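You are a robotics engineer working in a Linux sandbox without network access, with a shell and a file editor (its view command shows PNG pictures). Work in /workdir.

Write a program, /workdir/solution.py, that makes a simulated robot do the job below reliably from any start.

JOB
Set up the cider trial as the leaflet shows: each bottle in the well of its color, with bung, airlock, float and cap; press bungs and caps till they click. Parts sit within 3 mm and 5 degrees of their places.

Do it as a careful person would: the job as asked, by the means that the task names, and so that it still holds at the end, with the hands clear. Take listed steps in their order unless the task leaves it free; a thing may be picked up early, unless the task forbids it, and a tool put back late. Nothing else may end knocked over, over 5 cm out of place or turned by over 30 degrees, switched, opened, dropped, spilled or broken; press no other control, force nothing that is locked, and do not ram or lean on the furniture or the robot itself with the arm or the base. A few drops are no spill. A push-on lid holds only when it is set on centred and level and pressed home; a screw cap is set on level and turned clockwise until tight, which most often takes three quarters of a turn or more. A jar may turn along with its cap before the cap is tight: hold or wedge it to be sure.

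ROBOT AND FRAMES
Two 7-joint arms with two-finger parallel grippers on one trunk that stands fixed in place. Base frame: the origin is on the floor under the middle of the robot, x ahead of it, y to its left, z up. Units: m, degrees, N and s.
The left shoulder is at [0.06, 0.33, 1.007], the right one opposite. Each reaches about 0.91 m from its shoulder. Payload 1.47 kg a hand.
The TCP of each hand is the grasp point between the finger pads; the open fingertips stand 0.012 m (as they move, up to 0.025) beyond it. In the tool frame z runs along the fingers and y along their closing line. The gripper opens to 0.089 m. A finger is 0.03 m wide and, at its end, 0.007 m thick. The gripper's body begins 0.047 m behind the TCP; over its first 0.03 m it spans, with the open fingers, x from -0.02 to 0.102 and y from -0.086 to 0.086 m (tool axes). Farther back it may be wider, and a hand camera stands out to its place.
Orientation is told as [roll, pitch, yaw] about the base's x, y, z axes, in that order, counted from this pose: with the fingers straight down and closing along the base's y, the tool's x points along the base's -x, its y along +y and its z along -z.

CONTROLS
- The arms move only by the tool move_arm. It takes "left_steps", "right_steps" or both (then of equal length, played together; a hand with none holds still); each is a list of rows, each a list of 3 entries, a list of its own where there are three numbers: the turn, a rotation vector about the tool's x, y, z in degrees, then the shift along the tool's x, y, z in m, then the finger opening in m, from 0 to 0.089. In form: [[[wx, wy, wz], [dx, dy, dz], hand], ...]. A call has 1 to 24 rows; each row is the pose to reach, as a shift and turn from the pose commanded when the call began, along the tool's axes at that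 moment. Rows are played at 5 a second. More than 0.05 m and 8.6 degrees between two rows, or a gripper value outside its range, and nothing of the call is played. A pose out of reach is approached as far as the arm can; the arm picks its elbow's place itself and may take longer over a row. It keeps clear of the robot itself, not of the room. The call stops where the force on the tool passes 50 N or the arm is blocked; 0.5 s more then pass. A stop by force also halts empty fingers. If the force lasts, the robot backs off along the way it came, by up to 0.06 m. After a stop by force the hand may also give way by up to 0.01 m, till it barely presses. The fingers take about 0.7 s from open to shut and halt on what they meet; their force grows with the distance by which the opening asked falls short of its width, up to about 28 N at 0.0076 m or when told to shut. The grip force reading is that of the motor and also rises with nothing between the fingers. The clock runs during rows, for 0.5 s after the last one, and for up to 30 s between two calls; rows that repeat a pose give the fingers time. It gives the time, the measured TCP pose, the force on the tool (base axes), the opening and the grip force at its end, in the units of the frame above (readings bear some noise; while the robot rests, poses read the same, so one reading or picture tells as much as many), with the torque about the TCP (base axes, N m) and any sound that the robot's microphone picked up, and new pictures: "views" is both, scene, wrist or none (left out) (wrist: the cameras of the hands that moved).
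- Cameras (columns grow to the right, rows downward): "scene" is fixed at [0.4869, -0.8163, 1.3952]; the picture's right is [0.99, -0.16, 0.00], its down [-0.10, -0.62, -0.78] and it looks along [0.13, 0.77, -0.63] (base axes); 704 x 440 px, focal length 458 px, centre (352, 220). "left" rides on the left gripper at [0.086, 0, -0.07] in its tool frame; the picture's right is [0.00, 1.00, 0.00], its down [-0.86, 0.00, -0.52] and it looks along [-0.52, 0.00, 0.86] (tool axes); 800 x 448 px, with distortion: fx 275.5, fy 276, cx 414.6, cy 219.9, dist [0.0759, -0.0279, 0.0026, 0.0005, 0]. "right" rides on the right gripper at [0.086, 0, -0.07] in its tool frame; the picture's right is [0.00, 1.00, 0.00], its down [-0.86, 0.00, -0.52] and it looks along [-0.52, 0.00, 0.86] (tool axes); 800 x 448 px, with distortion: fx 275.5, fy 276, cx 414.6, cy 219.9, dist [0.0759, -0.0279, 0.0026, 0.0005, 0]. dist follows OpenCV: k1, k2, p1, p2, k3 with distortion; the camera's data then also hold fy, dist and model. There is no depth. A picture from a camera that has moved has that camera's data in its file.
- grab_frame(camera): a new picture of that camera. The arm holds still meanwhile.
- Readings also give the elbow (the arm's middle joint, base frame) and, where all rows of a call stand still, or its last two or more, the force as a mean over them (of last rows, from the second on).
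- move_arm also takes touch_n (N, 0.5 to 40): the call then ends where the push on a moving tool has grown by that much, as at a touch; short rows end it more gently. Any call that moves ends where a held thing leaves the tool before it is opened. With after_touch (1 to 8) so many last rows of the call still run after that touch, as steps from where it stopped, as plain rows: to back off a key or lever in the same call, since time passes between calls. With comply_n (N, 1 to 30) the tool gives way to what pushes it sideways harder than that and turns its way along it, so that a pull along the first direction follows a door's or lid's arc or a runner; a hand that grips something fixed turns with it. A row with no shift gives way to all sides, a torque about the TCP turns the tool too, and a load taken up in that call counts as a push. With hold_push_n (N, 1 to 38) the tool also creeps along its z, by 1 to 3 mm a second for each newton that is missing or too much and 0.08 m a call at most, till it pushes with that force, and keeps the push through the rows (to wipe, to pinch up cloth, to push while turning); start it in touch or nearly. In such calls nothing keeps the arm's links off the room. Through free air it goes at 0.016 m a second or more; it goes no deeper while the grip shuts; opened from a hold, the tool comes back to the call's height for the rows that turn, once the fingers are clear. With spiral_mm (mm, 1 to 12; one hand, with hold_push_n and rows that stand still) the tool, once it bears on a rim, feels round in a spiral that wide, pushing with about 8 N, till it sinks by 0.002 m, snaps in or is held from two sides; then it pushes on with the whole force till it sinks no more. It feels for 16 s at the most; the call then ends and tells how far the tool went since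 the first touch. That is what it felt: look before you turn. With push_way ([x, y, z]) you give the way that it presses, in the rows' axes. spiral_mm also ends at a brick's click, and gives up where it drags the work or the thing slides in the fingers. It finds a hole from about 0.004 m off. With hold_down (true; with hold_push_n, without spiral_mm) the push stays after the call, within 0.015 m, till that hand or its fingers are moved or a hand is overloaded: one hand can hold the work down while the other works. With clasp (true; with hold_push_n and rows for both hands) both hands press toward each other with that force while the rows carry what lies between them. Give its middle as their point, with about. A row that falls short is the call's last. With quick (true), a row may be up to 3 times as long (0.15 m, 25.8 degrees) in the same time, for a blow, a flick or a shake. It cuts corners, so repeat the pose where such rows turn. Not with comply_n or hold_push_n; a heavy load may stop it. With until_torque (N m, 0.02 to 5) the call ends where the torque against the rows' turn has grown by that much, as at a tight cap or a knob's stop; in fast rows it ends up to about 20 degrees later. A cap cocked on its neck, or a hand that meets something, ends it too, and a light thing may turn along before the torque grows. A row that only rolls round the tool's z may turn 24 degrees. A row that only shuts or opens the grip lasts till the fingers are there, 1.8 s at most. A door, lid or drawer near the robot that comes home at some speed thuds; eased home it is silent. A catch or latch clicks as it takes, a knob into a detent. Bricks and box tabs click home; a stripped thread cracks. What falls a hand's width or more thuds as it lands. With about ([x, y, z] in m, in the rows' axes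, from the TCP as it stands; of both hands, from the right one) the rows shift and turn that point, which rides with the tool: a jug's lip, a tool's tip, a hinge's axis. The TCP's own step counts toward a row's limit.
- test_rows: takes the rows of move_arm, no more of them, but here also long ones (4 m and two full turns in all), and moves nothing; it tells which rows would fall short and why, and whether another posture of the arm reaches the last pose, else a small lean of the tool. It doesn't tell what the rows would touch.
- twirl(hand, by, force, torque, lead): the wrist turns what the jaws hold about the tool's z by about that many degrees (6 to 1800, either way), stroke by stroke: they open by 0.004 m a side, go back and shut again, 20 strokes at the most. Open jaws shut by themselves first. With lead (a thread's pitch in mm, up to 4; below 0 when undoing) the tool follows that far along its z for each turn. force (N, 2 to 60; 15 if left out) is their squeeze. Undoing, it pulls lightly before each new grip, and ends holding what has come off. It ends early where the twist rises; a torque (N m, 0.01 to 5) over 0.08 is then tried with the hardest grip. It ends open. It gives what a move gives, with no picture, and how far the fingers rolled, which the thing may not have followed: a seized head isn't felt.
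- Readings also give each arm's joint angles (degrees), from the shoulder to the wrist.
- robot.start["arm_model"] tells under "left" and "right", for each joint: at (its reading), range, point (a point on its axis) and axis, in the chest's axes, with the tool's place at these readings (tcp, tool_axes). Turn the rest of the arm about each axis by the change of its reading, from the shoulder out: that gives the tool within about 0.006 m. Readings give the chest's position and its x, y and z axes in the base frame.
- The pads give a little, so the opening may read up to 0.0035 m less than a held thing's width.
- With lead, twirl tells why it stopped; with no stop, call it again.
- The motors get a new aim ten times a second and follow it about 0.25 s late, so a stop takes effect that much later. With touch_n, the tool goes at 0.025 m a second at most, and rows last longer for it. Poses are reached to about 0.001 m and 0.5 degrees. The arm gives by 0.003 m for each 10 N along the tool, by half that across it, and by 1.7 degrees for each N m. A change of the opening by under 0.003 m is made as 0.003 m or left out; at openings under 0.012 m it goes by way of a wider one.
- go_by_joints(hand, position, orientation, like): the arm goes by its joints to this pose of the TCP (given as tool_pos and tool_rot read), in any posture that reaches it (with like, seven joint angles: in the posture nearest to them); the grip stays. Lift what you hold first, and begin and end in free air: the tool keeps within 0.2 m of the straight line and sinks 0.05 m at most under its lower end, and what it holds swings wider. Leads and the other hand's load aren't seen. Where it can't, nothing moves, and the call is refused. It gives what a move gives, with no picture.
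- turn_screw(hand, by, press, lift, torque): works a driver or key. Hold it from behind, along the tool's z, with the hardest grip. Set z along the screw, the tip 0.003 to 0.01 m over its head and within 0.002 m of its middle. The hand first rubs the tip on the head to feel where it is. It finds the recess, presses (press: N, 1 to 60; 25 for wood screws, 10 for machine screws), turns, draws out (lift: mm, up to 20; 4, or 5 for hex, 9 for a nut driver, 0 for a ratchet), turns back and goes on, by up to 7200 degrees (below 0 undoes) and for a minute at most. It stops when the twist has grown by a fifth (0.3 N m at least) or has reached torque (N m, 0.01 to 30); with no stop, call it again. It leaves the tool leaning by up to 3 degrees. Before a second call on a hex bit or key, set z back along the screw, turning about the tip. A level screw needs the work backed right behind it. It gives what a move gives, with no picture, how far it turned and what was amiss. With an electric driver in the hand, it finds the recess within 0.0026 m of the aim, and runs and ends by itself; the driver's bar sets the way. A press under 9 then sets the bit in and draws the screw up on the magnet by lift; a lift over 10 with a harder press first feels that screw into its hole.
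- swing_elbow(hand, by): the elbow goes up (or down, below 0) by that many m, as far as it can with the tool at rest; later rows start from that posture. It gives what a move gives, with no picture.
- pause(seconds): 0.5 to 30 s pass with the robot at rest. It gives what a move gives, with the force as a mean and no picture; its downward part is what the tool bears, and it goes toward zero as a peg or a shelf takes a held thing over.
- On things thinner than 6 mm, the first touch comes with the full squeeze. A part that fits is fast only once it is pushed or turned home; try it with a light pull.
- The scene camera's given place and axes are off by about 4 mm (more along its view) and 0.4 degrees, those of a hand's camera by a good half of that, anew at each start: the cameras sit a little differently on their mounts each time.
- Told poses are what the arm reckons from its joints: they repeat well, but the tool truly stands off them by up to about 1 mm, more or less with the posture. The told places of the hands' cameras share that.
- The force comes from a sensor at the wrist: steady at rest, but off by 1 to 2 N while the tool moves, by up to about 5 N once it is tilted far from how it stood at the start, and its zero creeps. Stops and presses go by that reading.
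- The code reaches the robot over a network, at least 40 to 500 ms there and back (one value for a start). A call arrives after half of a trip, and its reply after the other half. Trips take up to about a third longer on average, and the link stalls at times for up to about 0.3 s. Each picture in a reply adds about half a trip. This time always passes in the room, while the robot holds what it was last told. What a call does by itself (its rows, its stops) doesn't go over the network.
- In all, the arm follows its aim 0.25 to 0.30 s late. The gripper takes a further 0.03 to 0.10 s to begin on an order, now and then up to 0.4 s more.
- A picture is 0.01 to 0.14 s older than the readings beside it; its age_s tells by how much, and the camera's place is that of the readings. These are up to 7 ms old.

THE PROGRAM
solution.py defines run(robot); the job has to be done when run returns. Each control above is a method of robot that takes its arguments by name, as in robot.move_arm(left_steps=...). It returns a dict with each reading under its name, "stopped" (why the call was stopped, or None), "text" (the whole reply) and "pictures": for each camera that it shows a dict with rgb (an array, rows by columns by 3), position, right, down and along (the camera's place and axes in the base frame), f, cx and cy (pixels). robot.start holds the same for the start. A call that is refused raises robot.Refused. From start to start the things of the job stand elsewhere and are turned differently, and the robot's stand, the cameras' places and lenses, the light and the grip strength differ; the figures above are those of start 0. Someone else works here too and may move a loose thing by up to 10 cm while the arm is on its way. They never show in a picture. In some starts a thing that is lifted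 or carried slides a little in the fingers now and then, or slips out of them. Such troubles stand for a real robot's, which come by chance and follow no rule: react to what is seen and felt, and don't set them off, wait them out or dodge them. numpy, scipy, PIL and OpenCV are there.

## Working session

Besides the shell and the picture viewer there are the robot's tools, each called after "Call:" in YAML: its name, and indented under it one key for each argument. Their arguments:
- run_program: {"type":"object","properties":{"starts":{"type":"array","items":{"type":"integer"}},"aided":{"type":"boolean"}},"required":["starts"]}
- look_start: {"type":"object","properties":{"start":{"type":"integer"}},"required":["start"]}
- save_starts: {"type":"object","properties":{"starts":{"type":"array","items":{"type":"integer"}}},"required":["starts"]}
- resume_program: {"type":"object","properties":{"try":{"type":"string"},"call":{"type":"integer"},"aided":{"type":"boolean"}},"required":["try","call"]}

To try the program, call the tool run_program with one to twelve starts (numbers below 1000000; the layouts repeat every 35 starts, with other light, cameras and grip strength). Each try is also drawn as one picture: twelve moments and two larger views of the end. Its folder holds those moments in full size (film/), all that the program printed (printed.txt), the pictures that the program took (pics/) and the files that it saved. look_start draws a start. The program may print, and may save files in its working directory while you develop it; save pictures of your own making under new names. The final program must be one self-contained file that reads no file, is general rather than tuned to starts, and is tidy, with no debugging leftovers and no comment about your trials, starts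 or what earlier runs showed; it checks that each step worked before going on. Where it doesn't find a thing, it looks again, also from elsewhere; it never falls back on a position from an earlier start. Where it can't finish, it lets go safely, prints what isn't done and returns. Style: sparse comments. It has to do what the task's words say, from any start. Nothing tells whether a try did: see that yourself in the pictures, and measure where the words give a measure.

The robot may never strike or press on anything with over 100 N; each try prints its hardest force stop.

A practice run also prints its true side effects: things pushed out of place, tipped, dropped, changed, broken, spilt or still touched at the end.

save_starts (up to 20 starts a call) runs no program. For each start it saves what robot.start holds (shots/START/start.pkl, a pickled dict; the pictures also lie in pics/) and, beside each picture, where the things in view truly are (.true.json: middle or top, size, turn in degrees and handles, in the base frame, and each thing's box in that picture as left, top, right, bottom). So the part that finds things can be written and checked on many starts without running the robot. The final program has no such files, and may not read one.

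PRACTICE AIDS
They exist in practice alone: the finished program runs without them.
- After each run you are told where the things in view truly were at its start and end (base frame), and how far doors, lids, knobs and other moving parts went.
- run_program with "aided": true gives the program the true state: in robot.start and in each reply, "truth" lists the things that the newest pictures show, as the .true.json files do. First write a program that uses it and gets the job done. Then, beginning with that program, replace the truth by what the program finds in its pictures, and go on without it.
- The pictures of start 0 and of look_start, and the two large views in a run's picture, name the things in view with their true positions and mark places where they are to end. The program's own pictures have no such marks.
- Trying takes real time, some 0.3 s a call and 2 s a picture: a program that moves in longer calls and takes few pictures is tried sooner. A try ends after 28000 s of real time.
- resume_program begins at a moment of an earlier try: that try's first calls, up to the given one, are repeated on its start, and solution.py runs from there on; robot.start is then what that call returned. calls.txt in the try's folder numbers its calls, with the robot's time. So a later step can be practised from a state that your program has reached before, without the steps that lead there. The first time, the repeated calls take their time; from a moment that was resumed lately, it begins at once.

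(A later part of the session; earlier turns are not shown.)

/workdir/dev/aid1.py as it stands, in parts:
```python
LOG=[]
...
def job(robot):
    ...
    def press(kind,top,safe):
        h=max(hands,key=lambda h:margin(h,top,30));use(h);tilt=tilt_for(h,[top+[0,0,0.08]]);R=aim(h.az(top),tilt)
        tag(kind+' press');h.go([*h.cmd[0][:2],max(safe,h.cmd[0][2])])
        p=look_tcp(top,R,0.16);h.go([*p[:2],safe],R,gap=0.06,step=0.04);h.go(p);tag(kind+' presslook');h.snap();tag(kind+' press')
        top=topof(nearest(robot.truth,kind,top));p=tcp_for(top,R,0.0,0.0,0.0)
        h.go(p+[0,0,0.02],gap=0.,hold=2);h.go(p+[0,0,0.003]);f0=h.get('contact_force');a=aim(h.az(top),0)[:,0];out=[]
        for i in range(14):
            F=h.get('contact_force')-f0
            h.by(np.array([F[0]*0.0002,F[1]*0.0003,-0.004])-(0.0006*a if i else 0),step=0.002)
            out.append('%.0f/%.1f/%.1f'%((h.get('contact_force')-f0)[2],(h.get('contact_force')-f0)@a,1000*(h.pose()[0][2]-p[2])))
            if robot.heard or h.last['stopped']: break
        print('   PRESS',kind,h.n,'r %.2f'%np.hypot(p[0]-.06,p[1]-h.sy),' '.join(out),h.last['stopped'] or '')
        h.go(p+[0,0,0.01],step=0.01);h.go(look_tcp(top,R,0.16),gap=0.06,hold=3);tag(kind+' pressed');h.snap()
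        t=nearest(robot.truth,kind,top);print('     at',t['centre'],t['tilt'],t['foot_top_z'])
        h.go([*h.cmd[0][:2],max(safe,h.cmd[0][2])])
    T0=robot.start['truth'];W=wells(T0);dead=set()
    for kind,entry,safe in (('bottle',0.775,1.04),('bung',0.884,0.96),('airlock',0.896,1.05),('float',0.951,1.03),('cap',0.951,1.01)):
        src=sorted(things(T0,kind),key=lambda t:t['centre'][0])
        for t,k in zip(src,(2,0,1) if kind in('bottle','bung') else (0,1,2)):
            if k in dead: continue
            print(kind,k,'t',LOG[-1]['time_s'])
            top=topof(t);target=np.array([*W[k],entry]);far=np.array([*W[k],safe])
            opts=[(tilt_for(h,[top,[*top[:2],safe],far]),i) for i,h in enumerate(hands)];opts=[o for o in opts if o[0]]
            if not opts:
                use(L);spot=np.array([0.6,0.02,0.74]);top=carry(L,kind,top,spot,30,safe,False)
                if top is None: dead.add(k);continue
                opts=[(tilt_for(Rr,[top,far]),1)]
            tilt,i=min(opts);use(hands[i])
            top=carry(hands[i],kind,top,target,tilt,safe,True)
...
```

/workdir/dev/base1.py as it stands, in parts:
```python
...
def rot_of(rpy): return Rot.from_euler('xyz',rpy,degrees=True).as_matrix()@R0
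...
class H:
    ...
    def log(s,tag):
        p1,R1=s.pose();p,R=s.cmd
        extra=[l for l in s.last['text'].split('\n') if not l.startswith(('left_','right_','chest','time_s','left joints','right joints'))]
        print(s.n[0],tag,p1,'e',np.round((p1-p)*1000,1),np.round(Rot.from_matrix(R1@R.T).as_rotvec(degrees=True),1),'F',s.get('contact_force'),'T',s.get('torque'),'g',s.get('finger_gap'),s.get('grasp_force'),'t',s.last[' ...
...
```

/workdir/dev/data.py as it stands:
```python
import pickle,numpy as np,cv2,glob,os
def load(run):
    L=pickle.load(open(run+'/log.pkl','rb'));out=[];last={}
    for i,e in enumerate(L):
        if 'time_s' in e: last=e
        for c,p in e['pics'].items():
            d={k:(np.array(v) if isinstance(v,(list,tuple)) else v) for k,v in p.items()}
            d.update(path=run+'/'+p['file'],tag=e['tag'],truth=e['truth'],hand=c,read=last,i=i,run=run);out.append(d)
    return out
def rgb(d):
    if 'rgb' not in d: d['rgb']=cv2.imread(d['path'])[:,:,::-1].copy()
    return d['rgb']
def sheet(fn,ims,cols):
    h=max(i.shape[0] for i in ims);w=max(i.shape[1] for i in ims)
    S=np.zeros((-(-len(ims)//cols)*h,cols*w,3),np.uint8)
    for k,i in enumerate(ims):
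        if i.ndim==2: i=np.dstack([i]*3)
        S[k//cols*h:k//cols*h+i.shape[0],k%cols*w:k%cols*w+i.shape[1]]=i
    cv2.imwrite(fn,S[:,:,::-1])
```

View /tmp/a.png

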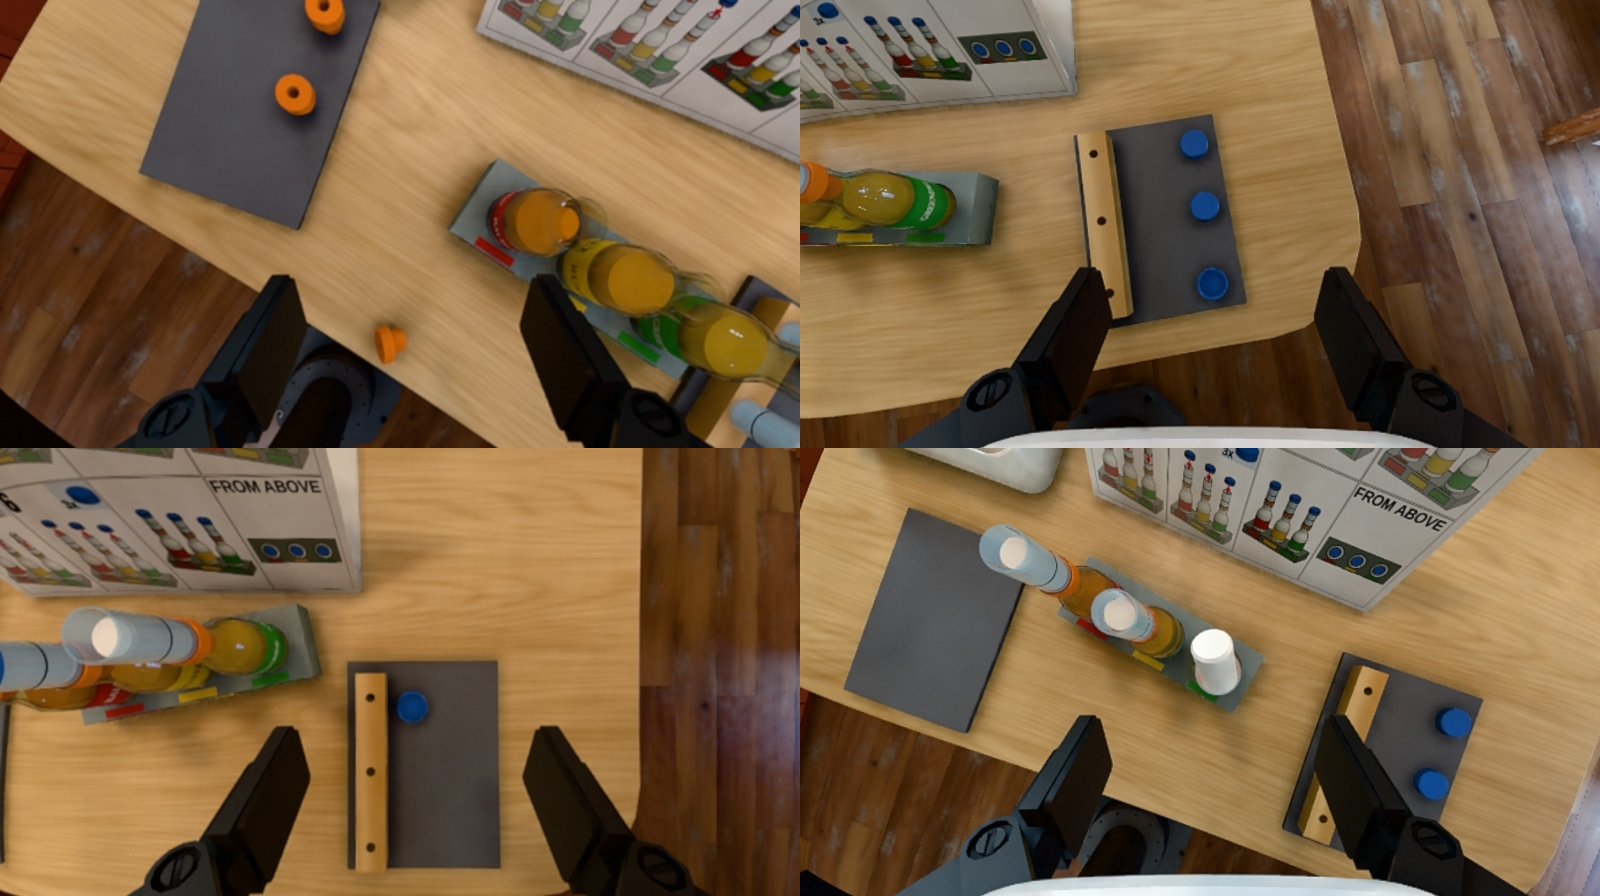

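```bash
cd /workdir; python3 - <<'E'
s=open('dev/aid1.py').read()
s=s.replace("print(kind,k,'t',LOG[-1]['time_s'])","print(kind,k)")
s=s.replace("LOG=[]\n","""LOG=[]
import builtins
OUT=open('out.txt','w')
def print(*a): builtins.print(*a,file=OUT,flush=True)
""",1)
s=s.replace("            if robot.heard or h.last['stopped']: break\n","            if h.last['stopped'] or (robot.heard and (kind=='cap' or (extra:=extra+1)>1)): break\n")
s=s.replace("out=[]\n","out=[];extra=0\n")
open('dev/aid1.py','w').write(s)
E
cat dev/base1.py dev/proto.py dev/aid1.py > solution.py; python3 -c "import ast;ast.parse(open('/workdir/solution.py').read())"
```

```text
(no output)
```

Call:
run_program:
  starts: [8,9,10,11,12,13,14,15,16,17,18,19]
  aided: true

```text
start 8: the program ran to its end; ended at 708 s after 499 calls; force stops 0; side effects: none; picture: runs/018_start8/film.png
truly, at the start (base frame, m): soapstone block middle [0.703, -0.024, 0.757], turned -93.0 degrees; red label bottle middle [0.659, 0.348, 0.815], turned -88.0 degrees; airlock middle [0.595, -0.28, 0.789], turned -90.0 degrees; airlock float middle [0.595, -0.345, 0.769], turned -90.0 degrees; yellow label bottle middle [0.749, 0.352, 0.815], turned -88.0 degrees; airlock middle [0.685, -0.28, 0.789], turned -90.0 degrees; airlock float middle [0.685, -0.345, 0.769], turned -90.0 degrees; green label bottle middle [0.569, 0.344, 0.815], turned -88.0 degrees; airlock middle [0.775, -0.28, 0.789], turned -90.0 degrees; airlock float middle [0.775, -0.345, 0.769], turned -90.0 degrees; rubber bung middle [0.573, 0.249, 0.762], turned -88.0 degrees; dust cap middle [0.595, -0.411, 0.754], turned -90.0 degrees; rubber bung middle [0.663, 0.253, 0.762], turned -88.0 degrees; dust cap middle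 [0.685, -0.411, 0.754], turned -90.0 degrees; rubber bung middle [0.753, 0.257, 0.762], turned -88.0 degrees; dust cap middle [0.775, -0.411, 0.754], turned -90.0 degrees
truly, at the end (base frame, m): soapstone block middle [0.704, -0.024, 0.757], turned -93.0 degrees; red label bottle middle [0.709, 0.061, 0.816], turned -112.0 degrees; airlock middle [0.708, 0.062, 0.911], turned -65.0 degrees; airlock float middle [0.708, 0.06, 0.92], turned -58.0 degrees; yellow label bottle middle [0.703, -0.023, 0.816], turned -118.0 degrees; airlock middle [0.704, -0.023, 0.911], turned -69.0 degrees; airlock float middle [0.704, -0.025, 0.92], turned -64.0 degrees; green label bottle middle [0.698, -0.108, 0.816], turned -124.0 degrees; airlock middle [0.699, -0.108, 0.911], turned -75.0 degrees; airlock float middle [0.7, -0.11, 0.92], turned -67.0 degrees; rubber bung middle [0.698, -0.108, 0.882], turned -111.0 degrees; dust cap middle [0.708, 0.062, 0.949], turned -50.0 degrees; rubber bung middle [0.709, 0.061, 0.882], turned -102.0 degrees; dust cap middle [0.704, -0.023, 0.949], turned -53.0 degrees; rubber bung middle [0.703, -0.023, 0.882], turned -108.0 degrees; dust cap middle [0.699, -0.108, 0.949], turned -64.0 degrees

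start 9: the program ran to its end; ended at 637 s after 381 calls; force stops 0; side effects: none; picture: runs/018_start9/film.png
truly, at the start (base frame, m): soapstone block middle [0.718, -0.009, 0.757], turned -109.0 degrees; red label bottle middle [0.674, 0.344, 0.815], turned -85.0 degrees; airlock middle [0.591, -0.288, 0.789], turned -91.0 degrees; airlock float middle [0.591, -0.353, 0.769], turned -91.0 degrees; yellow label bottle middle [0.764, 0.352, 0.815], turned -85.0 degrees; airlock middle [0.681, -0.289, 0.789], turned -91.0 degrees; airlock float middle [0.681, -0.354, 0.769], turned -91.0 degrees; green label bottle middle [0.585, 0.337, 0.815], turned -85.0 degrees; airlock middle [0.771, -0.29, 0.789], turned -91.0 degrees; airlock float middle [0.771, -0.355, 0.769], turned -91.0 degrees; rubber bung middle [0.592, 0.242, 0.762], turned -85.0 degrees; dust cap middle [0.59, -0.419, 0.754], turned -91.0 degrees; rubber bung middle [0.682, 0.249, 0.762], turned -85.0 degrees; dust cap middle [0.68, -0.42, 0.754], turned -91.0 degrees; rubber bung middle [0.772, 0.257, 0.762], turned -85.0 degrees; dust cap middle [0.77, -0.421, 0.754], turned -91.0 degrees
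truly, at the end (base frame, m): soapstone block middle [0.718, -0.009, 0.757], turned -109.0 degrees; red label bottle middle [0.746, 0.072, 0.816], turned -107.0 degrees; airlock middle [0.746, 0.072, 0.912], turned -65.0 degrees; airlock float middle [0.746, 0.072, 0.92], turned -61.0 degrees; yellow label bottle middle [0.718, -0.009, 0.816], turned -114.0 degrees; airlock middle [0.681, -0.289, 0.789], turned -91.0 degrees; airlock float middle [0.681, -0.354, 0.769], turned -91.0 degrees; green label bottle middle [0.69, -0.089, 0.816], turned -120.0 degrees; airlock middle [0.691, -0.089, 0.911], turned -73.0 degrees; airlock float middle [0.69, -0.09, 0.92], turned -67.0 degrees; rubber bung middle [0.69, -0.089, 0.882], turned -109.0 degrees; dust cap middle [0.746, 0.072, 0.949], turned -50.0 degrees; rubber bung middle [0.746, 0.072, 0.882], turned -97.0 degrees; dust cap middle [0.68, -0.42, 0.754], turned -91.0 degrees; rubber bung middle [0.785, 0.28, 0.763], turned -118.0 degrees; dust cap middle [0.691, -0.089, 0.949], turned -58.0 degrees

start 10: the program ran to its end; ended at 755 s after 504 calls; force stops 0; side effects: none; picture: runs/018_start10/film.png
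truly, at the start (base frame, m): soapstone block middle [0.749, 0.018, 0.757], turned -91.0 degrees; red label bottle middle [0.672, 0.356, 0.815], turned -81.0 degrees; airlock middle [0.595, -0.28, 0.789], turned -90.0 degrees; airlock float middle [0.595, -0.345, 0.769], turned -90.0 degrees; yellow label bottle middle [0.761, 0.37, 0.815], turned -81.0 degrees; airlock middle [0.685, -0.28, 0.789], turned -90.0 degrees; airlock float middle [0.685, -0.345, 0.769], turned -90.0 degrees; green label bottle middle [0.583, 0.343, 0.815], turned -81.0 degrees; airlock middle [0.775, -0.28, 0.789], turned -90.0 degrees; airlock float middle [0.775, -0.345, 0.769], turned -90.0 degrees; rubber bung middle [0.598, 0.249, 0.762], turned -81.0 degrees; dust cap middle [0.595, -0.411, 0.754], turned -90.0 degrees; rubber bung middle [0.687, 0.263, 0.762], turned -81.0 degrees; dust cap middle [0.685, -0.411, 0.754], turned -90.0 degrees; rubber bung middle [0.776, 0.276, 0.762], turned -81.0 degrees; dust cap middle [0.775, -0.411, 0.754], turned -90.0 degrees
truly, at the end (base frame, m): soapstone block middle [0.749, 0.018, 0.757], turned -91.0 degrees; red label bottle middle [0.751, 0.103, 0.816], turned -102.0 degrees; airlock middle [0.751, 0.103, 0.911], turned -59.0 degrees; airlock float middle [0.75, 0.101, 0.92], turned -54.0 degrees; yellow label bottle middle [0.748, 0.018, 0.816], turned -108.0 degrees; airlock middle [0.748, 0.018, 0.911], turned -69.0 degrees; airlock float middle [0.749, 0.018, 0.92], turned -65.0 degrees; green label bottle middle [0.748, -0.067, 0.816], turned -112.0 degrees; airlock middle [0.748, -0.067, 0.911], turned -74.0 degrees; airlock float middle [0.748, -0.068, 0.92], turned -69.0 degrees; rubber bung middle [0.748, -0.067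, 0.882], turned -104.0 degrees; dust cap middle [0.751, 0.103, 0.949], turned -48.0 degrees; rubber bung middle [0.751, 0.103, 0.882], turned -93.0 degrees; dust cap middle [0.748, 0.018, 0.949], turned -55.0 degrees; rubber bung middle [0.748, 0.018, 0.882], turned -100.0 degrees; dust cap middle [0.748, -0.067, 0.949], turned -62.0 degrees

start 11: the program ran to its end; ended at 684 s after 507 calls; force stops 0; side effects: none; picture: runs/018_start11/film.png
truly, at the start (base frame, m): soapstone block middle [0.761, 0.002, 0.757], turned -91.0 degrees; red label bottle middle [0.66, 0.359, 0.815], turned -81.0 degrees; airlock middle [0.595, -0.28, 0.789], turned -90.0 degrees; airlock float middle [0.595, -0.345, 0.769], turned -90.0 degrees; yellow label bottle middle [0.749, 0.372, 0.815], turned -81.0 degrees; airlock middle [0.685, -0.28, 0.789], turned -90.0 degrees; airlock float middle [0.685, -0.345, 0.769], turned -90.0 degrees; green label bottle middle [0.571, 0.345, 0.815], turned -81.0 degrees; airlock middle [0.775, -0.28, 0.789], turned -90.0 degrees; airlock float middle [0.775, -0.345, 0.769], turned -90.0 degrees; rubber bung middle [0.586, 0.251, 0.762], turned -81.0 degrees; dust cap middle [0.595, -0.411, 0.754], turned -90.0 degrees; rubber bung middle [0.674, 0.265, 0.762], turned -81.0 degrees; dust cap middle [0.685, -0.411, 0.754], turned -90.0 degrees; rubber bung middle [0.763, 0.279, 0.762], turned -81.0 degrees; dust cap middle [0.775, -0.411, 0.754], turned -90.0 degrees
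truly, at the end (base frame, m): soapstone block middle [0.761, 0.002, 0.757], turned -91.0 degrees; red label bottle middle [0.763, 0.088, 0.816], turned -103.0 degrees; airlock middle [0.763, 0.088, 0.911], turned -61.0 degrees; airlock float middle [0.763, 0.087, 0.92], turned -55.0 degrees; yellow label bottle middle [0.761, 0.002, 0.816], turned -106.0 degrees; airlock middle [0.761, 0.002, 0.911], turned -71.0 degrees; airlock float middle [0.761, 0.001, 0.92], turned -64.0 degrees; green label bottle middle [0.76, -0.084, 0.816], turned -114.0 degrees; airlock middle [0.76, -0.083, 0.912], turned -75.0 degrees; airlock float middle [0.759, -0.084, 0.92], turned -69.0 degrees; rubber bung middle [0.76, -0.084, 0.882], turned -113.0 degrees; dust cap middle [0.763, 0.088, 0.949], turned -50.0 degrees; rubber bung middle [0.763, 0.088, 0.882], turned -94.0 degrees; dust cap middle [0.761, 0.002, 0.949], turned -57.0 degrees; rubber bung middle [0.761, 0.002, 0.882], turned -101.0 degrees; dust cap middle [0.759, -0.084, 0.949], turned -64.0 degrees

start 12: the program ran to its end; ended at 662 s after 501 calls; force stops 0; side effects: none; picture: runs/018_start12/film.png
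truly, at the start (base frame, m): soapstone block middle [0.737, -0.068, 0.757], turned -120.0 degrees; red label bottle middle [0.685, 0.334, 0.815], turned -89.0 degrees; airlock middle [0.595, -0.28, 0.789], turned -90.0 degrees; airlock float middle [0.595, -0.345, 0.769], turned -90.0 degrees; yellow label bottle middle [0.775, 0.336, 0.815], turned -89.0 degrees; airlock middle [0.685, -0.28, 0.789], turned -90.0 degrees; airlock float middle [0.685, -0.345, 0.769], turned -90.0 degrees; green label bottle middle [0.595, 0.332, 0.815], turned -89.0 degrees; airlock middle [0.775, -0.28, 0.789], turned -90.0 degrees; airlock float middle [0.775, -0.345, 0.769], turned -90.0 degrees; rubber bung middle [0.597, 0.237, 0.762], turned -89.0 degrees; dust cap middle [0.595, -0.411, 0.754], turned -90.0 degrees; rubber bung middle [0.687, 0.239, 0.762], turned -89.0 degrees; dust cap middle [0.685, -0.411, 0.754], turned -90.0 degrees; rubber bung middle [0.777, 0.241, 0.762], turned -89.0 degrees; dust cap middle [0.775, -0.411, 0.754], turned -90.0 degrees
truly, at the end (base frame, m): soapstone block middle [0.738, -0.068, 0.757], turned -120.0 degrees; red label bottle middle [0.779, 0.005, 0.816], turned -113.0 degrees; airlock middle [0.78, 0.006, 0.911], turned -71.0 degrees; yellow label bottle middle [0.737, -0.068, 0.816], turned -119.0 degrees; airlock middle [0.737, -0.068, 0.911], turned -74.0 degrees; airlock float middle [0.738, -0.068, 0.92], turned -67.0 degrees; green label bottle middle [0.694, -0.142, 0.816], turned -123.0 degrees; airlock middle [0.695, -0.142, 0.911], turned -78.0 degrees; airlock float middle [0.696, -0.142, 0.92], turned -72.0 degrees; rubber bung middle [0.694, -0.142, 0.882], turned -114.0 degrees; dust cap middle [0.78,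 0.006, 0.949], turned -56.0 degrees; rubber bung middle [0.779, 0.005, 0.882], turned -103.0 degrees; dust cap middle [0.737, -0.068, 0.949], turned -61.0 degrees; rubber bung middle [0.737, -0.068, 0.882], turned -110.0 degrees; dust cap middle [0.695, -0.142, 0.949], turned -66.0 degrees; airlock board middle [0.685, -0.345, 0.757], turned -90.0 degrees

start 13: the program ran to its end; ended at 726 s after 497 calls; force stops 0; side effects: none; picture: runs/018_start13/film.png
truly, at the start (base frame, m): soapstone block middle [0.726, -0.053, 0.757], turned -82.0 degrees; red label bottle middle [0.684, 0.336, 0.815], turned -87.0 degrees; airlock middle [0.588, -0.298, 0.789], turned -92.0 degrees; airlock float middle [0.586, -0.363, 0.769], turned -92.0 degrees; yellow label bottle middle [0.774, 0.34, 0.815], turned -87.0 degrees; airlock middle [0.678, -0.301, 0.789], turned -92.0 degrees; airlock float middle [0.676, -0.366, 0.769], turned -92.0 degrees; green label bottle middle [0.594, 0.332, 0.815], turned -87.0 degrees; airlock middle [0.768, -0.304, 0.789], turned -92.0 degrees; airlock float middle [0.766, -0.369, 0.769], turned -92.0 degrees; rubber bung middle [0.598, 0.237, 0.762], turned -87.0 degrees; dust cap middle [0.584, -0.429, 0.754], turned -92.0 degrees; rubber bung middle [0.688, 0.241, 0.762], turned -87.0 degrees; dust cap middle [0.674, -0.432, 0.754], turned -92.0 degrees; rubber bung middle [0.778, 0.245, 0.762], turned -87.0 degrees; dust cap middle [0.764, -0.435, 0.754], turned -92.0 degrees
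truly, at the end (base frame, m): soapstone block middle [0.726, -0.053, 0.757], turned -82.0 degrees; red label bottle middle [0.714, 0.031, 0.816], turned -112.0 degrees; airlock middle [0.714, 0.031, 0.911], turned -66.0 degrees; airlock float middle [0.714, 0.033, 0.92], turned -59.0 degrees; yellow label bottle middle [0.726, -0.052, 0.816], turned -118.0 degrees; airlock middle [0.726, -0.052, 0.912], turned -72.0 degrees; airlock float middle [0.726, -0.052, 0.92], turned -65.0 degrees; green label bottle middle [0.737, -0.138, 0.816], turned -122.0 degrees; airlock middle [0.738, -0.137, 0.911], turned -78.0 degrees; airlock float middle [0.737, -0.136, 0.92], turned -78.0 degrees; rubber bung middle [0.737, -0.138, 0.882], turned -119.0 degrees; dust cap middle [0.714, 0.031, 0.949], turned -49.0 degrees; rubber bung middle [0.714, 0.031, 0.882], turned -103.0 degrees; dust cap middle [0.726, -0.052, 0.949], turned -59.0 degrees; rubber bung middle [0.726, -0.052, 0.882], turned -109.0 degrees; dust cap middle [0.738, -0.137, 0.949], turned -68.0 degrees

start 14: the program ran to its end; ended at 733 s after 515 calls; force stops 0; side effects: none; picture: runs/018_start14/film.png
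truly, at the start (base frame, m): soapstone block middle [0.744, 0.01, 0.757], turned -93.0 degrees; red label bottle middle [0.674, 0.339, 0.815], turned -98.0 degrees; airlock middle [0.591, -0.292, 0.789], turned -93.0 degrees; airlock float middle [0.588, -0.357, 0.769], turned -93.0 degrees; yellow label bottle middle [0.763, 0.327, 0.815], turned -98.0 degrees; airlock middle [0.681, -0.296, 0.789], turned -93.0 degrees; airlock float middle [0.678, -0.361, 0.769], turned -93.0 degrees; green label bottle middle [0.584, 0.351, 0.815], turned -98.0 degrees; airlock middle [0.771, -0.301, 0.789], turned -93.0 degrees; airlock float middle [0.767, -0.366, 0.769], turned -93.0 degrees; rubber bung middle [0.571, 0.257, 0.762], turned -98.0 degrees; dust cap middle [0.584, -0.423, 0.754], turned -93.0 degrees; rubber bung middle [0.661, 0.245, 0.762], turned -98.0 degrees; dust cap middle [0.674, -0.427, 0.754], turned -93.0 degrees; rubber bung middle [0.75, 0.233, 0.762], turned -98.0 degrees; dust cap middle [0.764, -0.432, 0.754], turned -93.0 degrees
truly, at the end (base frame, m): soapstone block middle [0.744, 0.01, 0.757], turned -93.0 degrees; red label bottle middle [0.748, 0.095, 0.816], turned -118.0 degrees; airlock middle [0.748, 0.095, 0.912], turned -66.0 degrees; airlock float middle [0.748, 0.095, 0.92], turned -58.0 degrees; yellow label bottle middle [0.744, 0.01, 0.816], turned -123.0 degrees; airlock middle [0.744, 0.01, 0.911], turned -70.0 degrees; airlock float middle [0.745, 0.012, 0.92], turned -62.0 degrees; green label bottle middle [0.74, -0.074, 0.816], turned -131.0 degrees; airlock middle [0.739, -0.074, 0.911], turned -75.0 degrees; airlock float middle [0.739, -0.074, 0.92], turned -70.0 degrees; rubber bung middle [0.74, -0.074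, 0.882], turned -128.0 degrees; dust cap middle [0.748, 0.095, 0.949], turned -51.0 degrees; rubber bung middle [0.748, 0.095, 0.882], turned -109.0 degrees; dust cap middle [0.744, 0.01, 0.949], turned -58.0 degrees; rubber bung middle [0.744, 0.01, 0.882], turned -115.0 degrees; dust cap middle [0.739, -0.074, 0.949], turned -64.0 degrees

start 15: the program ran to its end; ended at 749 s after 525 calls; force stops 0; side effects: none; picture: runs/018_start15/film.png
truly, at the start (base frame, m): soapstone block middle [0.746, -0.082, 0.757], turned -82.0 degrees; red label bottle middle [0.684, 0.33, 0.815], turned -87.0 degrees; airlock middle [0.59, -0.285, 0.789], turned -91.0 degrees; airlock float middle [0.589, -0.35, 0.769], turned -91.0 degrees; yellow label bottle middle [0.774, 0.335, 0.815], turned -87.0 degrees; airlock middle [0.68, -0.286, 0.789], turned -91.0 degrees; airlock float middle [0.679, -0.351, 0.769], turned -91.0 degrees; green label bottle middle [0.594, 0.325, 0.815], turned -87.0 degrees; airlock middle [0.77, -0.287, 0.789], turned -91.0 degrees; airlock float middle [0.769, -0.352, 0.769], turned -91.0 degrees; rubber bung middle [0.6, 0.23, 0.762], turned -87.0 degrees; dust cap middle [0.588, -0.416, 0.754], turned -91.0 degrees; rubber bung middle [0.69, 0.235, 0.762], turned -87.0 degrees; dust cap middle [0.678, -0.417, 0.754], turned -91.0 degrees; rubber bung middle [0.779, 0.24, 0.762], turned -87.0 degrees; dust cap middle [0.768, -0.418, 0.754], turned -91.0 degrees
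truly, at the end (base frame, m): soapstone block middle [0.747, -0.082, 0.757], turned -82.0 degrees; red label bottle middle [0.735, 0.002, 0.816], turned -113.0 degrees; airlock middle [0.735, 0.002, 0.911], turned -72.0 degrees; airlock float middle [0.736, 0.001, 0.92], turned -49.0 degrees; yellow label bottle middle [0.747, -0.081, 0.816], turned -118.0 degrees; airlock middle [0.747, -0.081, 0.911], turned -75.0 degrees; airlock float middle [0.747, -0.081, 0.92], turned -69.0 degrees; green label bottle middle [0.758, -0.166, 0.816], turned -135.0 degrees; airlock middle [0.758, -0.166, 0.911], turned -81.0 degrees; airlock float middle [0.757, -0.167, 0.92], turned -74.0 degrees; rubber bung middle [0.758, -0.166, 0.882], turned -121.0 degrees; dust cap middle [0.735, 0.002, 0.949], turned -52.0 degrees; rubber bung middle [0.735, 0.002, 0.882], turned -114.0 degrees; dust cap middle [0.747, -0.081, 0.949], turned -58.0 degrees; rubber bung middle [0.747, -0.081, 0.882], turned -108.0 degrees; dust cap middle [0.758, -0.166, 0.949], turned -66.0 degrees

start 16: the program ran to its end; ended at 714 s after 521 calls; force stops 0; side effects: none; picture: runs/018_start16/film.png
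truly, at the start (base frame, m): soapstone block middle [0.706, 0.024, 0.757], turned -105.0 degrees; red label bottle middle [0.688, 0.368, 0.815], turned -92.0 degrees; airlock middle [0.595, -0.28, 0.789], turned -90.0 degrees; airlock float middle [0.595, -0.345, 0.769], turned -90.0 degrees; yellow label bottle middle [0.778, 0.365, 0.815], turned -92.0 degrees; airlock middle [0.685, -0.28, 0.789], turned -90.0 degrees; airlock float middle [0.685, -0.345, 0.769], turned -90.0 degrees; green label bottle middle [0.598, 0.372, 0.815], turned -92.0 degrees; airlock middle [0.775, -0.28, 0.789], turned -90.0 degrees; airlock float middle [0.775, -0.345, 0.769], turned -90.0 degrees; rubber bung middle [0.594, 0.277, 0.762], turned -92.0 degrees; dust cap middle [0.595, -0.411, 0.754], turned -90.0 degrees; rubber bung middle [0.684, 0.274, 0.762], turned -92.0 degrees; dust cap middle [0.685, -0.411, 0.754], turned -90.0 degrees; rubber bung middle [0.774, 0.27, 0.762], turned -92.0 degrees; dust cap middle [0.775, -0.411, 0.754], turned -90.0 degrees
truly, at the end (base frame, m): soapstone block middle [0.706, 0.024, 0.757], turned -105.0 degrees; red label bottle middle [0.728, 0.107, 0.816], turned -115.0 degrees; airlock middle [0.728, 0.106, 0.911], turned -63.0 degrees; airlock float middle [0.727, 0.106, 0.92], turned -49.0 degrees; yellow label bottle middle [0.705, 0.024, 0.816], turned -121.0 degrees; airlock middle [0.705, 0.024, 0.911], turned -66.0 degrees; airlock float middle [0.706, 0.025, 0.92], turned -61.0 degrees; green label bottle middle [0.683, -0.058, 0.816], turned -132.0 degrees; airlock middle [0.683, -0.058, 0.911], turned -71.0 degrees; airlock float middle [0.683, -0.058, 0.92], turned -65.0 degrees; rubber bung middle [0.683, -0.058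, 0.882], turned -117.0 degrees; dust cap middle [0.728, 0.106, 0.949], turned -48.0 degrees; rubber bung middle [0.728, 0.107, 0.882], turned -105.0 degrees; dust cap middle [0.705, 0.024, 0.949], turned -53.0 degrees; rubber bung middle [0.705, 0.024, 0.882], turned -112.0 degrees; dust cap middle [0.683, -0.058, 0.949], turned -60.0 degrees

start 17: the program ran to its end; ended at 731 s after 513 calls; force stops 0; side effects: none; picture: runs/018_start17/film.png
truly, at the start (base frame, m): soapstone block middle [0.727, -0.036, 0.757], turned -92.0 degrees; red label bottle middle [0.671, 0.364, 0.815], turned -94.0 degrees; airlock middle [0.595, -0.28, 0.789], turned -90.0 degrees; airlock float middle [0.595, -0.345, 0.769], turned -90.0 degrees; yellow label bottle middle [0.761, 0.357, 0.815], turned -94.0 degrees; airlock middle [0.685, -0.28, 0.789], turned -90.0 degrees; airlock float middle [0.685, -0.345, 0.769], turned -90.0 degrees; green label bottle middle [0.581, 0.371, 0.815], turned -94.0 degrees; airlock middle [0.775, -0.28, 0.789], turned -90.0 degrees; airlock float middle [0.775, -0.345, 0.769], turned -90.0 degrees; rubber bung middle [0.574, 0.276, 0.762], turned -94.0 degrees; dust cap middle [0.595, -0.411, 0.754], turned -90.0 degrees; rubber bung middle [0.664, 0.269, 0.762], turned -94.0 degrees; dust cap middle [0.685, -0.411, 0.754], turned -90.0 degrees; rubber bung middle [0.754, 0.262, 0.762], turned -94.0 degrees; dust cap middle [0.775, -0.411, 0.754], turned -90.0 degrees
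truly, at the end (base frame, m): soapstone block middle [0.728, -0.036, 0.757], turned -92.0 degrees; red label bottle middle [0.73, 0.049, 0.816], turned -123.0 degrees; airlock middle [0.73, 0.049, 0.911], turned -73.0 degrees; airlock float middle [0.73, 0.048, 0.92], turned -63.0 degrees; yellow label bottle middle [0.728, -0.036, 0.816], turned -125.0 degrees; airlock middle [0.728, -0.036, 0.911], turned -71.0 degrees; airlock float middle [0.728, -0.037, 0.92], turned -67.0 degrees; green label bottle middle [0.725, -0.121, 0.816], turned -134.0 degrees; airlock middle [0.725, -0.121, 0.911], turned -76.0 degrees; airlock float middle [0.725, -0.12, 0.92], turned -74.0 degrees; rubber bung middle [0.725, -0.121, 0.882], turned -122.0 degrees; dust cap middle [0.73, 0.049, 0.949], turned -51.0 degrees; rubber bung middle [0.73, 0.049, 0.882], turned -112.0 degrees; dust cap middle [0.728, -0.036, 0.949], turned -58.0 degrees; rubber bung middle [0.728, -0.036, 0.882], turned -118.0 degrees; dust cap middle [0.725, -0.121, 0.949], turned -66.0 degrees

start 18: the program ran to its end; ended at 894 s after 505 calls; force stops 0; side effects: none; picture: runs/018_start18/film.png
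truly, at the start (base frame, m): soapstone block middle [0.71, -0.053, 0.757], turned -85.0 degrees; red label bottle middle [0.678, 0.34, 0.815], turned -101.0 degrees; airlock middle [0.595, -0.28, 0.789], turned -90.0 degrees; airlock float middle [0.595, -0.345, 0.769], turned -90.0 degrees; yellow label bottle middle [0.766, 0.322, 0.815], turned -101.0 degrees; airlock middle [0.685, -0.28, 0.789], turned -90.0 degrees; airlock float middle [0.685, -0.345, 0.769], turned -90.0 degrees; green label bottle middle [0.59, 0.358, 0.815], turned -101.0 degrees; airlock middle [0.775, -0.28, 0.789], turned -90.0 degrees; airlock float middle [0.775, -0.345, 0.769], turned -90.0 degrees; rubber bung middle [0.571, 0.265, 0.762], turned -101.0 degrees; dust cap middle [0.595, -0.411, 0.754], turned -90.0 degrees; rubber bung middle [0.659, 0.247, 0.762], turned -101.0 degrees; dust cap middle [0.685, -0.411, 0.754], turned -90.0 degrees; rubber bung middle [0.747, 0.229, 0.762], turned -101.0 degrees; dust cap middle [0.775, -0.411, 0.754], turned -90.0 degrees
truly, at the end (base frame, m): soapstone block middle [0.71, -0.053, 0.757], turned -85.0 degrees; red label bottle middle [0.702, 0.031, 0.816], turned -127.0 degrees; airlock middle [0.702, 0.032, 0.911], turned -66.0 degrees; airlock float middle [0.702, 0.032, 0.92], turned -60.0 degrees; yellow label bottle middle [0.71, -0.053, 0.816], turned -132.0 degrees; airlock middle [0.71, -0.053, 0.911], turned -72.0 degrees; airlock float middle [0.711, -0.053, 0.92], turned -65.0 degrees; green label bottle middle [0.717, -0.138, 0.816], turned -140.0 degrees; airlock middle [0.717, -0.138, 0.911], turned -78.0 degrees; airlock float middle [0.717, -0.139, 0.92], turned -72.0 degrees; rubber bung middle [0.717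, -0.138, 0.882], turned -134.0 degrees; dust cap middle [0.702, 0.032, 0.949], turned -52.0 degrees; rubber bung middle [0.702, 0.031, 0.882], turned -119.0 degrees; dust cap middle [0.71, -0.053, 0.949], turned -59.0 degrees; rubber bung middle [0.71, -0.053, 0.882], turned -124.0 degrees; dust cap middle [0.717, -0.138, 0.949], turned -67.0 degrees

start 19: the program ran to its end; ended at 667 s after 497 calls; force stops 0; side effects: none; picture: runs/018_start19/film.png
truly, at the start (base frame, m): soapstone block middle [0.655, -0.048, 0.757], turned -108.0 degrees; red label bottle middle [0.702, 0.335, 0.815], turned -98.0 degrees; airlock middle [0.595, -0.28, 0.789], turned -90.0 degrees; airlock float middle [0.595, -0.345, 0.769], turned -90.0 degrees; yellow label bottle middle [0.791, 0.322, 0.815], turned -98.0 degrees; airlock middle [0.685, -0.28, 0.789], turned -90.0 degrees; airlock float middle [0.685, -0.345, 0.769], turned -90.0 degrees; green label bottle middle [0.613, 0.348, 0.815], turned -98.0 degrees; airlock middle [0.775, -0.28, 0.789], turned -90.0 degrees; airlock float middle [0.775, -0.345, 0.769], turned -90.0 degrees; rubber bung middle [0.599, 0.254, 0.762], turned -98.0 degrees; dust cap middle [0.595, -0.411, 0.754], turned -90.0 degrees; rubber bung middle [0.688, 0.241, 0.762], turned -98.0 degrees; dust cap middle [0.685, -0.411, 0.754], turned -90.0 degrees; rubber bung middle [0.777, 0.228, 0.762], turned -98.0 degrees; dust cap middle [0.775, -0.411, 0.754], turned -90.0 degrees
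truly, at the end (base frame, m): soapstone block middle [0.655, -0.048, 0.757], turned -108.0 degrees; red label bottle middle [0.681, 0.033, 0.816], turned -128.0 degrees; airlock middle [0.681, 0.033, 0.911], turned -64.0 degrees; airlock float middle [0.682, 0.035, 0.92], turned -57.0 degrees; yellow label bottle middle [0.655, -0.048, 0.816], turned -132.0 degrees; airlock middle [0.654, -0.048, 0.912], turned -70.0 degrees; airlock float middle [0.654, -0.048, 0.92], turned -60.0 degrees; green label bottle middle [0.629, -0.128, 0.816], turned -140.0 degrees; airlock middle [0.629, -0.128, 0.912], turned -75.0 degrees; airlock float middle [0.629, -0.129, 0.92], turned -28.0 degrees; rubber bung middle [0.629, -0.128, 0.882], turned -131.0 degrees; dust cap middle [0.681, 0.033, 0.949], turned -49.0 degrees; rubber bung middle [0.681, 0.033, 0.882], turned -116.0 degrees; dust cap middle [0.654, -0.047, 0.949], turned -57.0 degrees; rubber bung middle [0.655, -0.048, 0.882], turned -123.0 degrees; dust cap middle [0.629, -0.128, 0.949], turned -62.0 degrees
```

```bash
cd /workdir; grep -H -E "SLIP|MOVED|LOST|thud" runs/018*/out.txt | sed 's/runs.018_//; s/.out.txt//; s/the held thing left.*/left/' | cut -c1-150; for s in 9 12; do echo == $s; grep -v PRESS runs/018_start$s/out.txt | grep -A6 -B2 -E "SLIP|LOST" | cut -c1-150 | head -30; done
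```

```text
start12:   SLIP bottle above [-1.1 -0.3 -2. ] tilt 0 gap 0.0338 t 58.7 None
start14:   MOVED late bung 0.087 [0.644, 0.304, 0.762] 0
start15:   MOVED late bung 0.053 [0.646, 0.257, 0.762] 0
start15:   MOVED cap 0.004 [0.682, -0.416, 0.754] 0
start15:   MOVED cap 0.004 [0.772, -0.417, 0.754] 0
start15:   SLIP cap above [-0.1  0.4  0.2] tilt 2 gap 0.0384 t 732.1 None
start16:   SLIP bottle lift1 [  1.7   0.1 -32.4] tilt 0 gap 0.0264 t 50.0 None
start16:   LOST [0.6, 0.372, 0.815] 0 from [0.598 0.372 0.883]
start17:   MOVED late cap 0.03 [0.621, -0.396, 0.754] 0
start19:   SLIP float lift2 [  -0.3    1.9 -113.8] tilt 0 gap 0.0 t 490.6 stopped in row 4 (right hand): left
start19:   LOST [0.774, -0.346, 0.769] 0 from [ 0.775 -0.345  0.79 ]
start9:   SLIP bung lift1 [  9.3 -25.2 -28.6] tilt 64 gap 0.0 t 324.2 stopped in row 5 (left hand): left
start9:   LOST [0.785, 0.28, 0.763] 64 from [0.772 0.257 0.776]
== 9
     at [0.746, 0.072, 0.882] 0 [0.868, 0.896]
bung 1
   SLIP bung lift1 [  9.3 -25.2 -28.6] tilt 64 gap 0.0 t 324.2 stopped in row 5 (left hand): the held thing left the tool; the commanded pose is now t
   LOST [0.785, 0.28, 0.763] 64 from [0.772 0.257 0.776]
airlock 0
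   airlock right tilt 35 sank 22.8 F [ 0.5 -1.8  2.5] 
     at [0.745, 0.072, 0.912] 0 [0.872, 0.951]
airlock 2
   airlock right tilt 30 sank 22.9 F [-1.2 -0.3  3.2] 
     at [0.691, -0.089, 0.911] 0 [0.872, 0.951]
== 12
bottle 2
   SLIP bottle above [-1.1 -0.3 -2. ] tilt 0 gap 0.0338 t 58.7 None
   bottle left tilt 35 sank 26.8 F [0.6 0.4 7.1] 
     at [0.695, -0.141, 0.816] 0 [0.749, 0.884]
bottle 0
   bottle left tilt 35 sank 25.7 F [-1.4  0.6  7.2] 
     at [0.779, 0.005, 0.816] 0 [0.749, 0.884]
bottle 1
```

```bash
cd /workdir
cd dev; python3 - <<'E'
from data import *
ims=[]
for r in('018_start8','018_start13','018_start16'):
    D=load('../runs/'+r)
    for t,k in(('over',0),('block',1)):
        d=[d for d in D if d['tag']==t][k]
        im=rgb(d)[250:448,180:640];im=(255*(im/255.)**0.55).astype(np.uint8)
        ims.append(cv2.resize(im,None,fx=1.7,fy=1.7,interpolation=cv2.INTER_CUBIC))
sheet('/tmp/a.png',ims,2)
E
```

```text
(no output)
```

View /tmp/a.png

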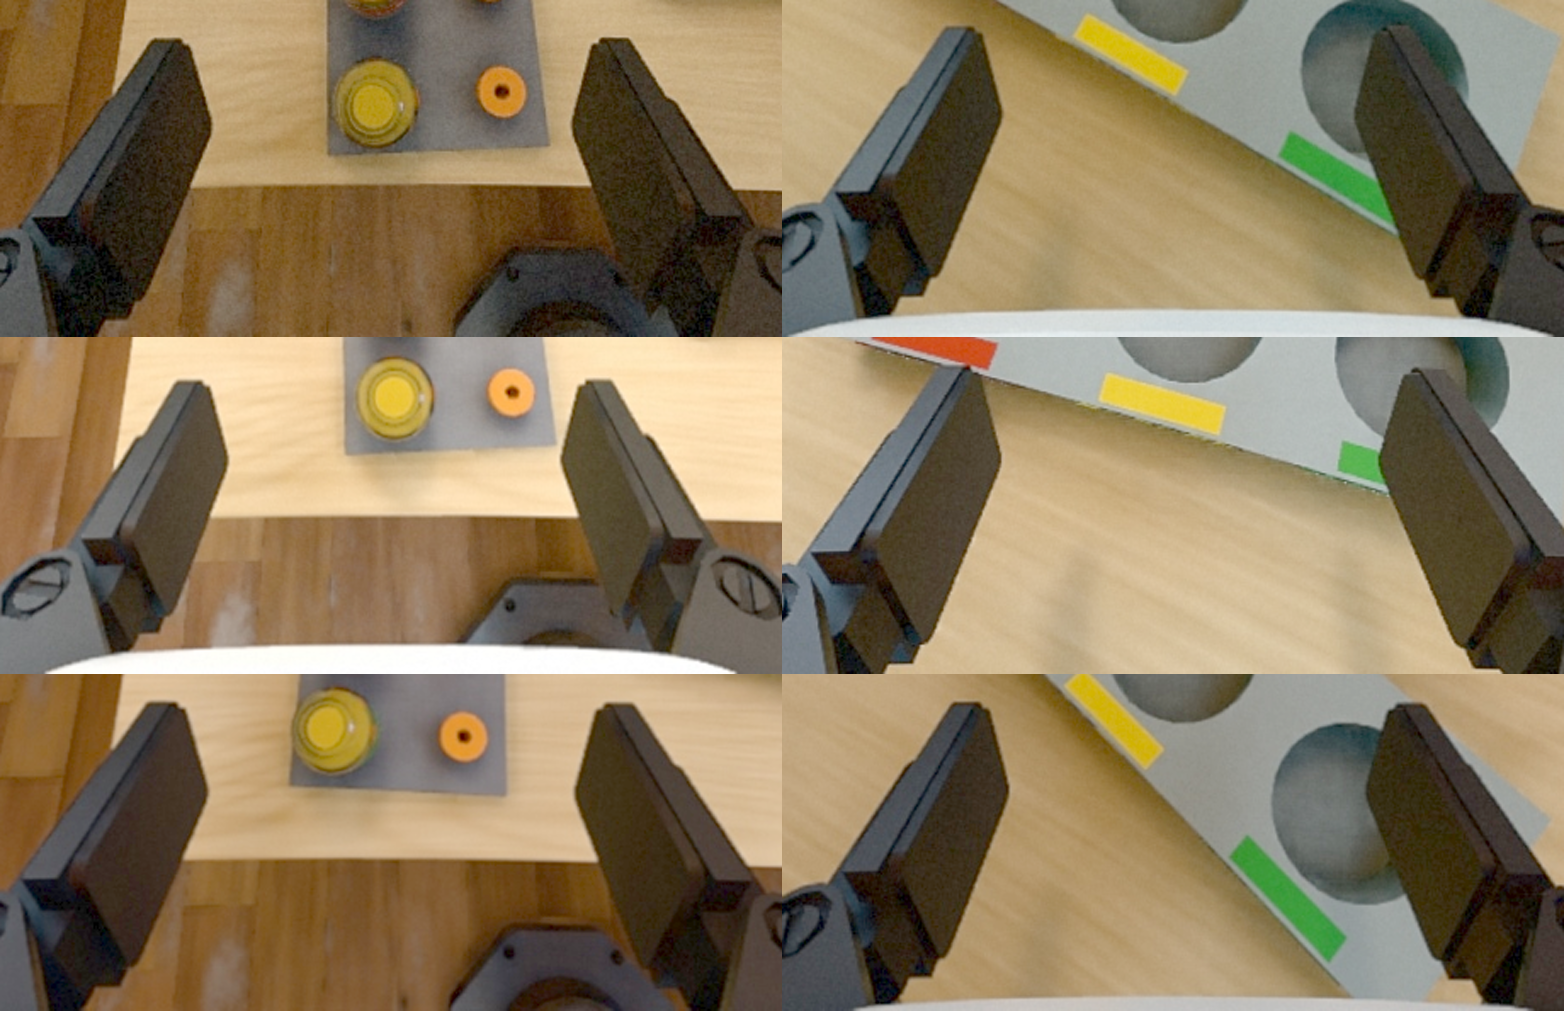

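```bash
cd /workdir/dev; ls ../runs/018_start8/pics | head -6; ls ../runs/018_start8/p0*.jpg | head -3; python3 - <<'E'
from data import *
from base1 import rot_of
import glob
np.set_printoptions(suppress=True,precision=4,linewidth=200)
for r in sorted(glob.glob('../runs/018*'))[:5]:
    D=load(r)
    for c in('left','right'):
        d=[d for d in D if d['hand']==c][0];R=rot_of(d['read'][c+'_tool_rot']);p=np.array(d['read'][c+'_tool_pos'])
        print(r[-7:],c[0],R.T@(d['position']-p),R.T@d['along'],d['f'],d['fy'],d['cx'],d['cy'],d['dist'],d['read'][c+'_finger_gap'])
print(d['read']['right_tool_rot'],d['read']['right_tool_pos'],d['position'],d['along'])
E
```

```text
000_left.json
000_left.png
000_right.json
000_right.png
000_scene.json
000_scene.png
../runs/018_start8/p005_left.jpg
../runs/018_start8/p007_left.jpg
../runs/018_start8/p009_left.jpg
start10 l [ 0.0851 -0.0004 -0.0697] [-0.5174 -0.0016  0.8557] 275.5 276.0 414.6 219.9 [ 0.0759 -0.0279  0.0026  0.0005  0.    ] 0.0888
start10 r [ 0.086  -0.0005 -0.0711] [-0.518  -0.0004  0.8554] 275.5 276.0 414.6 219.9 [ 0.0759 -0.0279  0.0026  0.0005  0.    ] 0.0888
start11 l [ 0.0852  0.0002 -0.0701] [-0.5168  0.0002  0.856 ] 275.5 276.0 414.6 219.9 [ 0.0759 -0.0279  0.0026  0.0005  0.    ] 0.0889
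start11 r [ 0.0866  0.0004 -0.0704] [-0.5172 -0.0003  0.856 ] 275.5 276.0 414.6 219.9 [ 0.0759 -0.0279  0.0026  0.0005  0.    ] 0.0889
start12 l [ 0.0851  0.     -0.0697] [-0.517  -0.0014  0.8559] 275.5 276.0 414.6 219.9 [ 0.0759 -0.0279  0.0026  0.0005  0.    ] 0.0889
start12 r [ 0.0868  0.0001 -0.0702] [-0.5179 -0.0007  0.8555] 275.5 276.0 414.6 219.9 [ 0.0759 -0.0279  0.0026  0.0005  0.    ] 0.0889
start13 l [ 0.0848 -0.0004 -0.0697] [-0.5173  0.0006  0.8559] 275.5 276.0 414.6 219.9 [ 0.0759 -0.0279  0.0026  0.0005  0.    ] 0.0889
start13 r [ 0.0858 -0.0003 -0.0713] [-0.5156 -0.0001  0.8568] 275.5 276.0 414.6 219.9 [ 0.0759 -0.0279  0.0026  0.0005  0.    ] 0.0889
start14 l [ 0.0848 -0.0002 -0.0699] [-0.5176  0.001   0.8556] 275.5 276.0 414.6 219.9 [ 0.0759 -0.0279  0.0026  0.0005  0.    ] 0.0887
start14 r [ 0.0861  0.0002 -0.0713] [-0.5176  0.0002  0.8556] 275.5 276.0 414.6 219.9 [ 0.0759 -0.0279  0.0026  0.0005  0.    ] 0.0887
[0.3, 45.0, -179.9] [0.5802, -0.33, 1.0497] [ 0.5906 -0.3298  1.161 ] [ 0.239  -0.0043 -0.971 ]
```

```bash
cd /workdir/dev; ls ../runs/018_start8/pics | sed -n '7,12p'; python3 - <<'E'
import pickle,numpy as np
from base1 import rot_of
np.set_printoptions(suppress=True,precision=4,linewidth=200)
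A=[]
for s in range(35):
    S=pickle.load(open(f'../shots/{s}/start.pkl','rb'))
    for c in('left','right'):
        d=S['pictures'][c];R=rot_of(S[c+'_tool_rot']);p=np.array(S[c+'_tool_pos'])
        A.append(np.r_[R.T@(np.array(d['position'])-p),R.T@d['along'],R.T@d['right'],d['f'],d['cx'],d['cy']])
A=np.array(A);print(A.mean(0));print(A.std(0));print(S['pictures']['left'].keys(),S['pictures']['left']['along'],S['pictures']['left']['position'])
E
cat > data.py <<'E'
import pickle,numpy as np,cv2,glob,os
def load(run):
    L=pickle.load(open(run+'/log.pkl','rb'));out=[];last={}
    files=sorted(f for f in glob.glob(run+'/pics/*.png') if not os.path.basename(f).startswith('000'));n=0
    for i,e in enumerate(L):
        if 'time_s' in e: last=e
        for c,p in e['pics'].items():
            d={k:(np.array(v) if isinstance(v,(list,tuple)) else v) for k,v in p.items()}
            d.update(path=files[n],tag=e['tag'],truth=e['truth'],hand=c,read=last,i=i,run=run);out.append(d);assert c in files[n];n+=1
    return out
def rgb(d): return cv2.imread(d['path'])[:,:,::-1].copy()
def sheet(fn,ims,cols):
    h=max(i.shape[0] for i in ims);w=max(i.shape[1] for i in ims)
    S=np.zeros((-(-len(ims)//cols)*h,cols*w,3),np.uint8)
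    for k,i in enumerate(ims):
        if i.ndim==2: i=np.dstack([i]*3)
        S[k//cols*h:k//cols*h+i.shape[0],k%cols*w:k%cols*w+i.shape[1]]=i
    cv2.imwrite(fn,S[:,:,::-1])
RUNS=sorted(glob.glob('/workdir/runs/01[678]_*'))
E
python3 -c "
from data import *
D=load(RUNS[-1]);print(len(D),D[5]['path'],D[5]['file'],np.abs(rgb(D[5]).astype(int)-cv2.imread(D[5]['run']+'/'+D[5]['file'])[:,:,::-1]).mean())"; rm ../runs/01[678]*/p[0-9]*.jpg
```

```text
007_left.json
007_left.png
010_left.json
010_left.png
012_left.json
012_left.png
[  0.0857  -0.      -0.0703  -0.5173   0.0001   0.8558   0.       1.      -0.     275.5    414.6    219.9   ]
[0.0004 0.0004 0.0007 0.0007 0.001  0.0004 0.0012 0.     0.001  0.     0.     0.    ]
dict_keys(['position', 'right', 'down', 'along', 'f', 'cx', 'cy', 'fy', 'dist', 'model', 'age_s', 'rgb']) [ 0.5173 -0.0005 -0.8558] [0.3049 0.0309 1.1226]
85 /workdir/runs/018_start9/pics/024_right.png p018_right.jpg 1.1284895833333333
```

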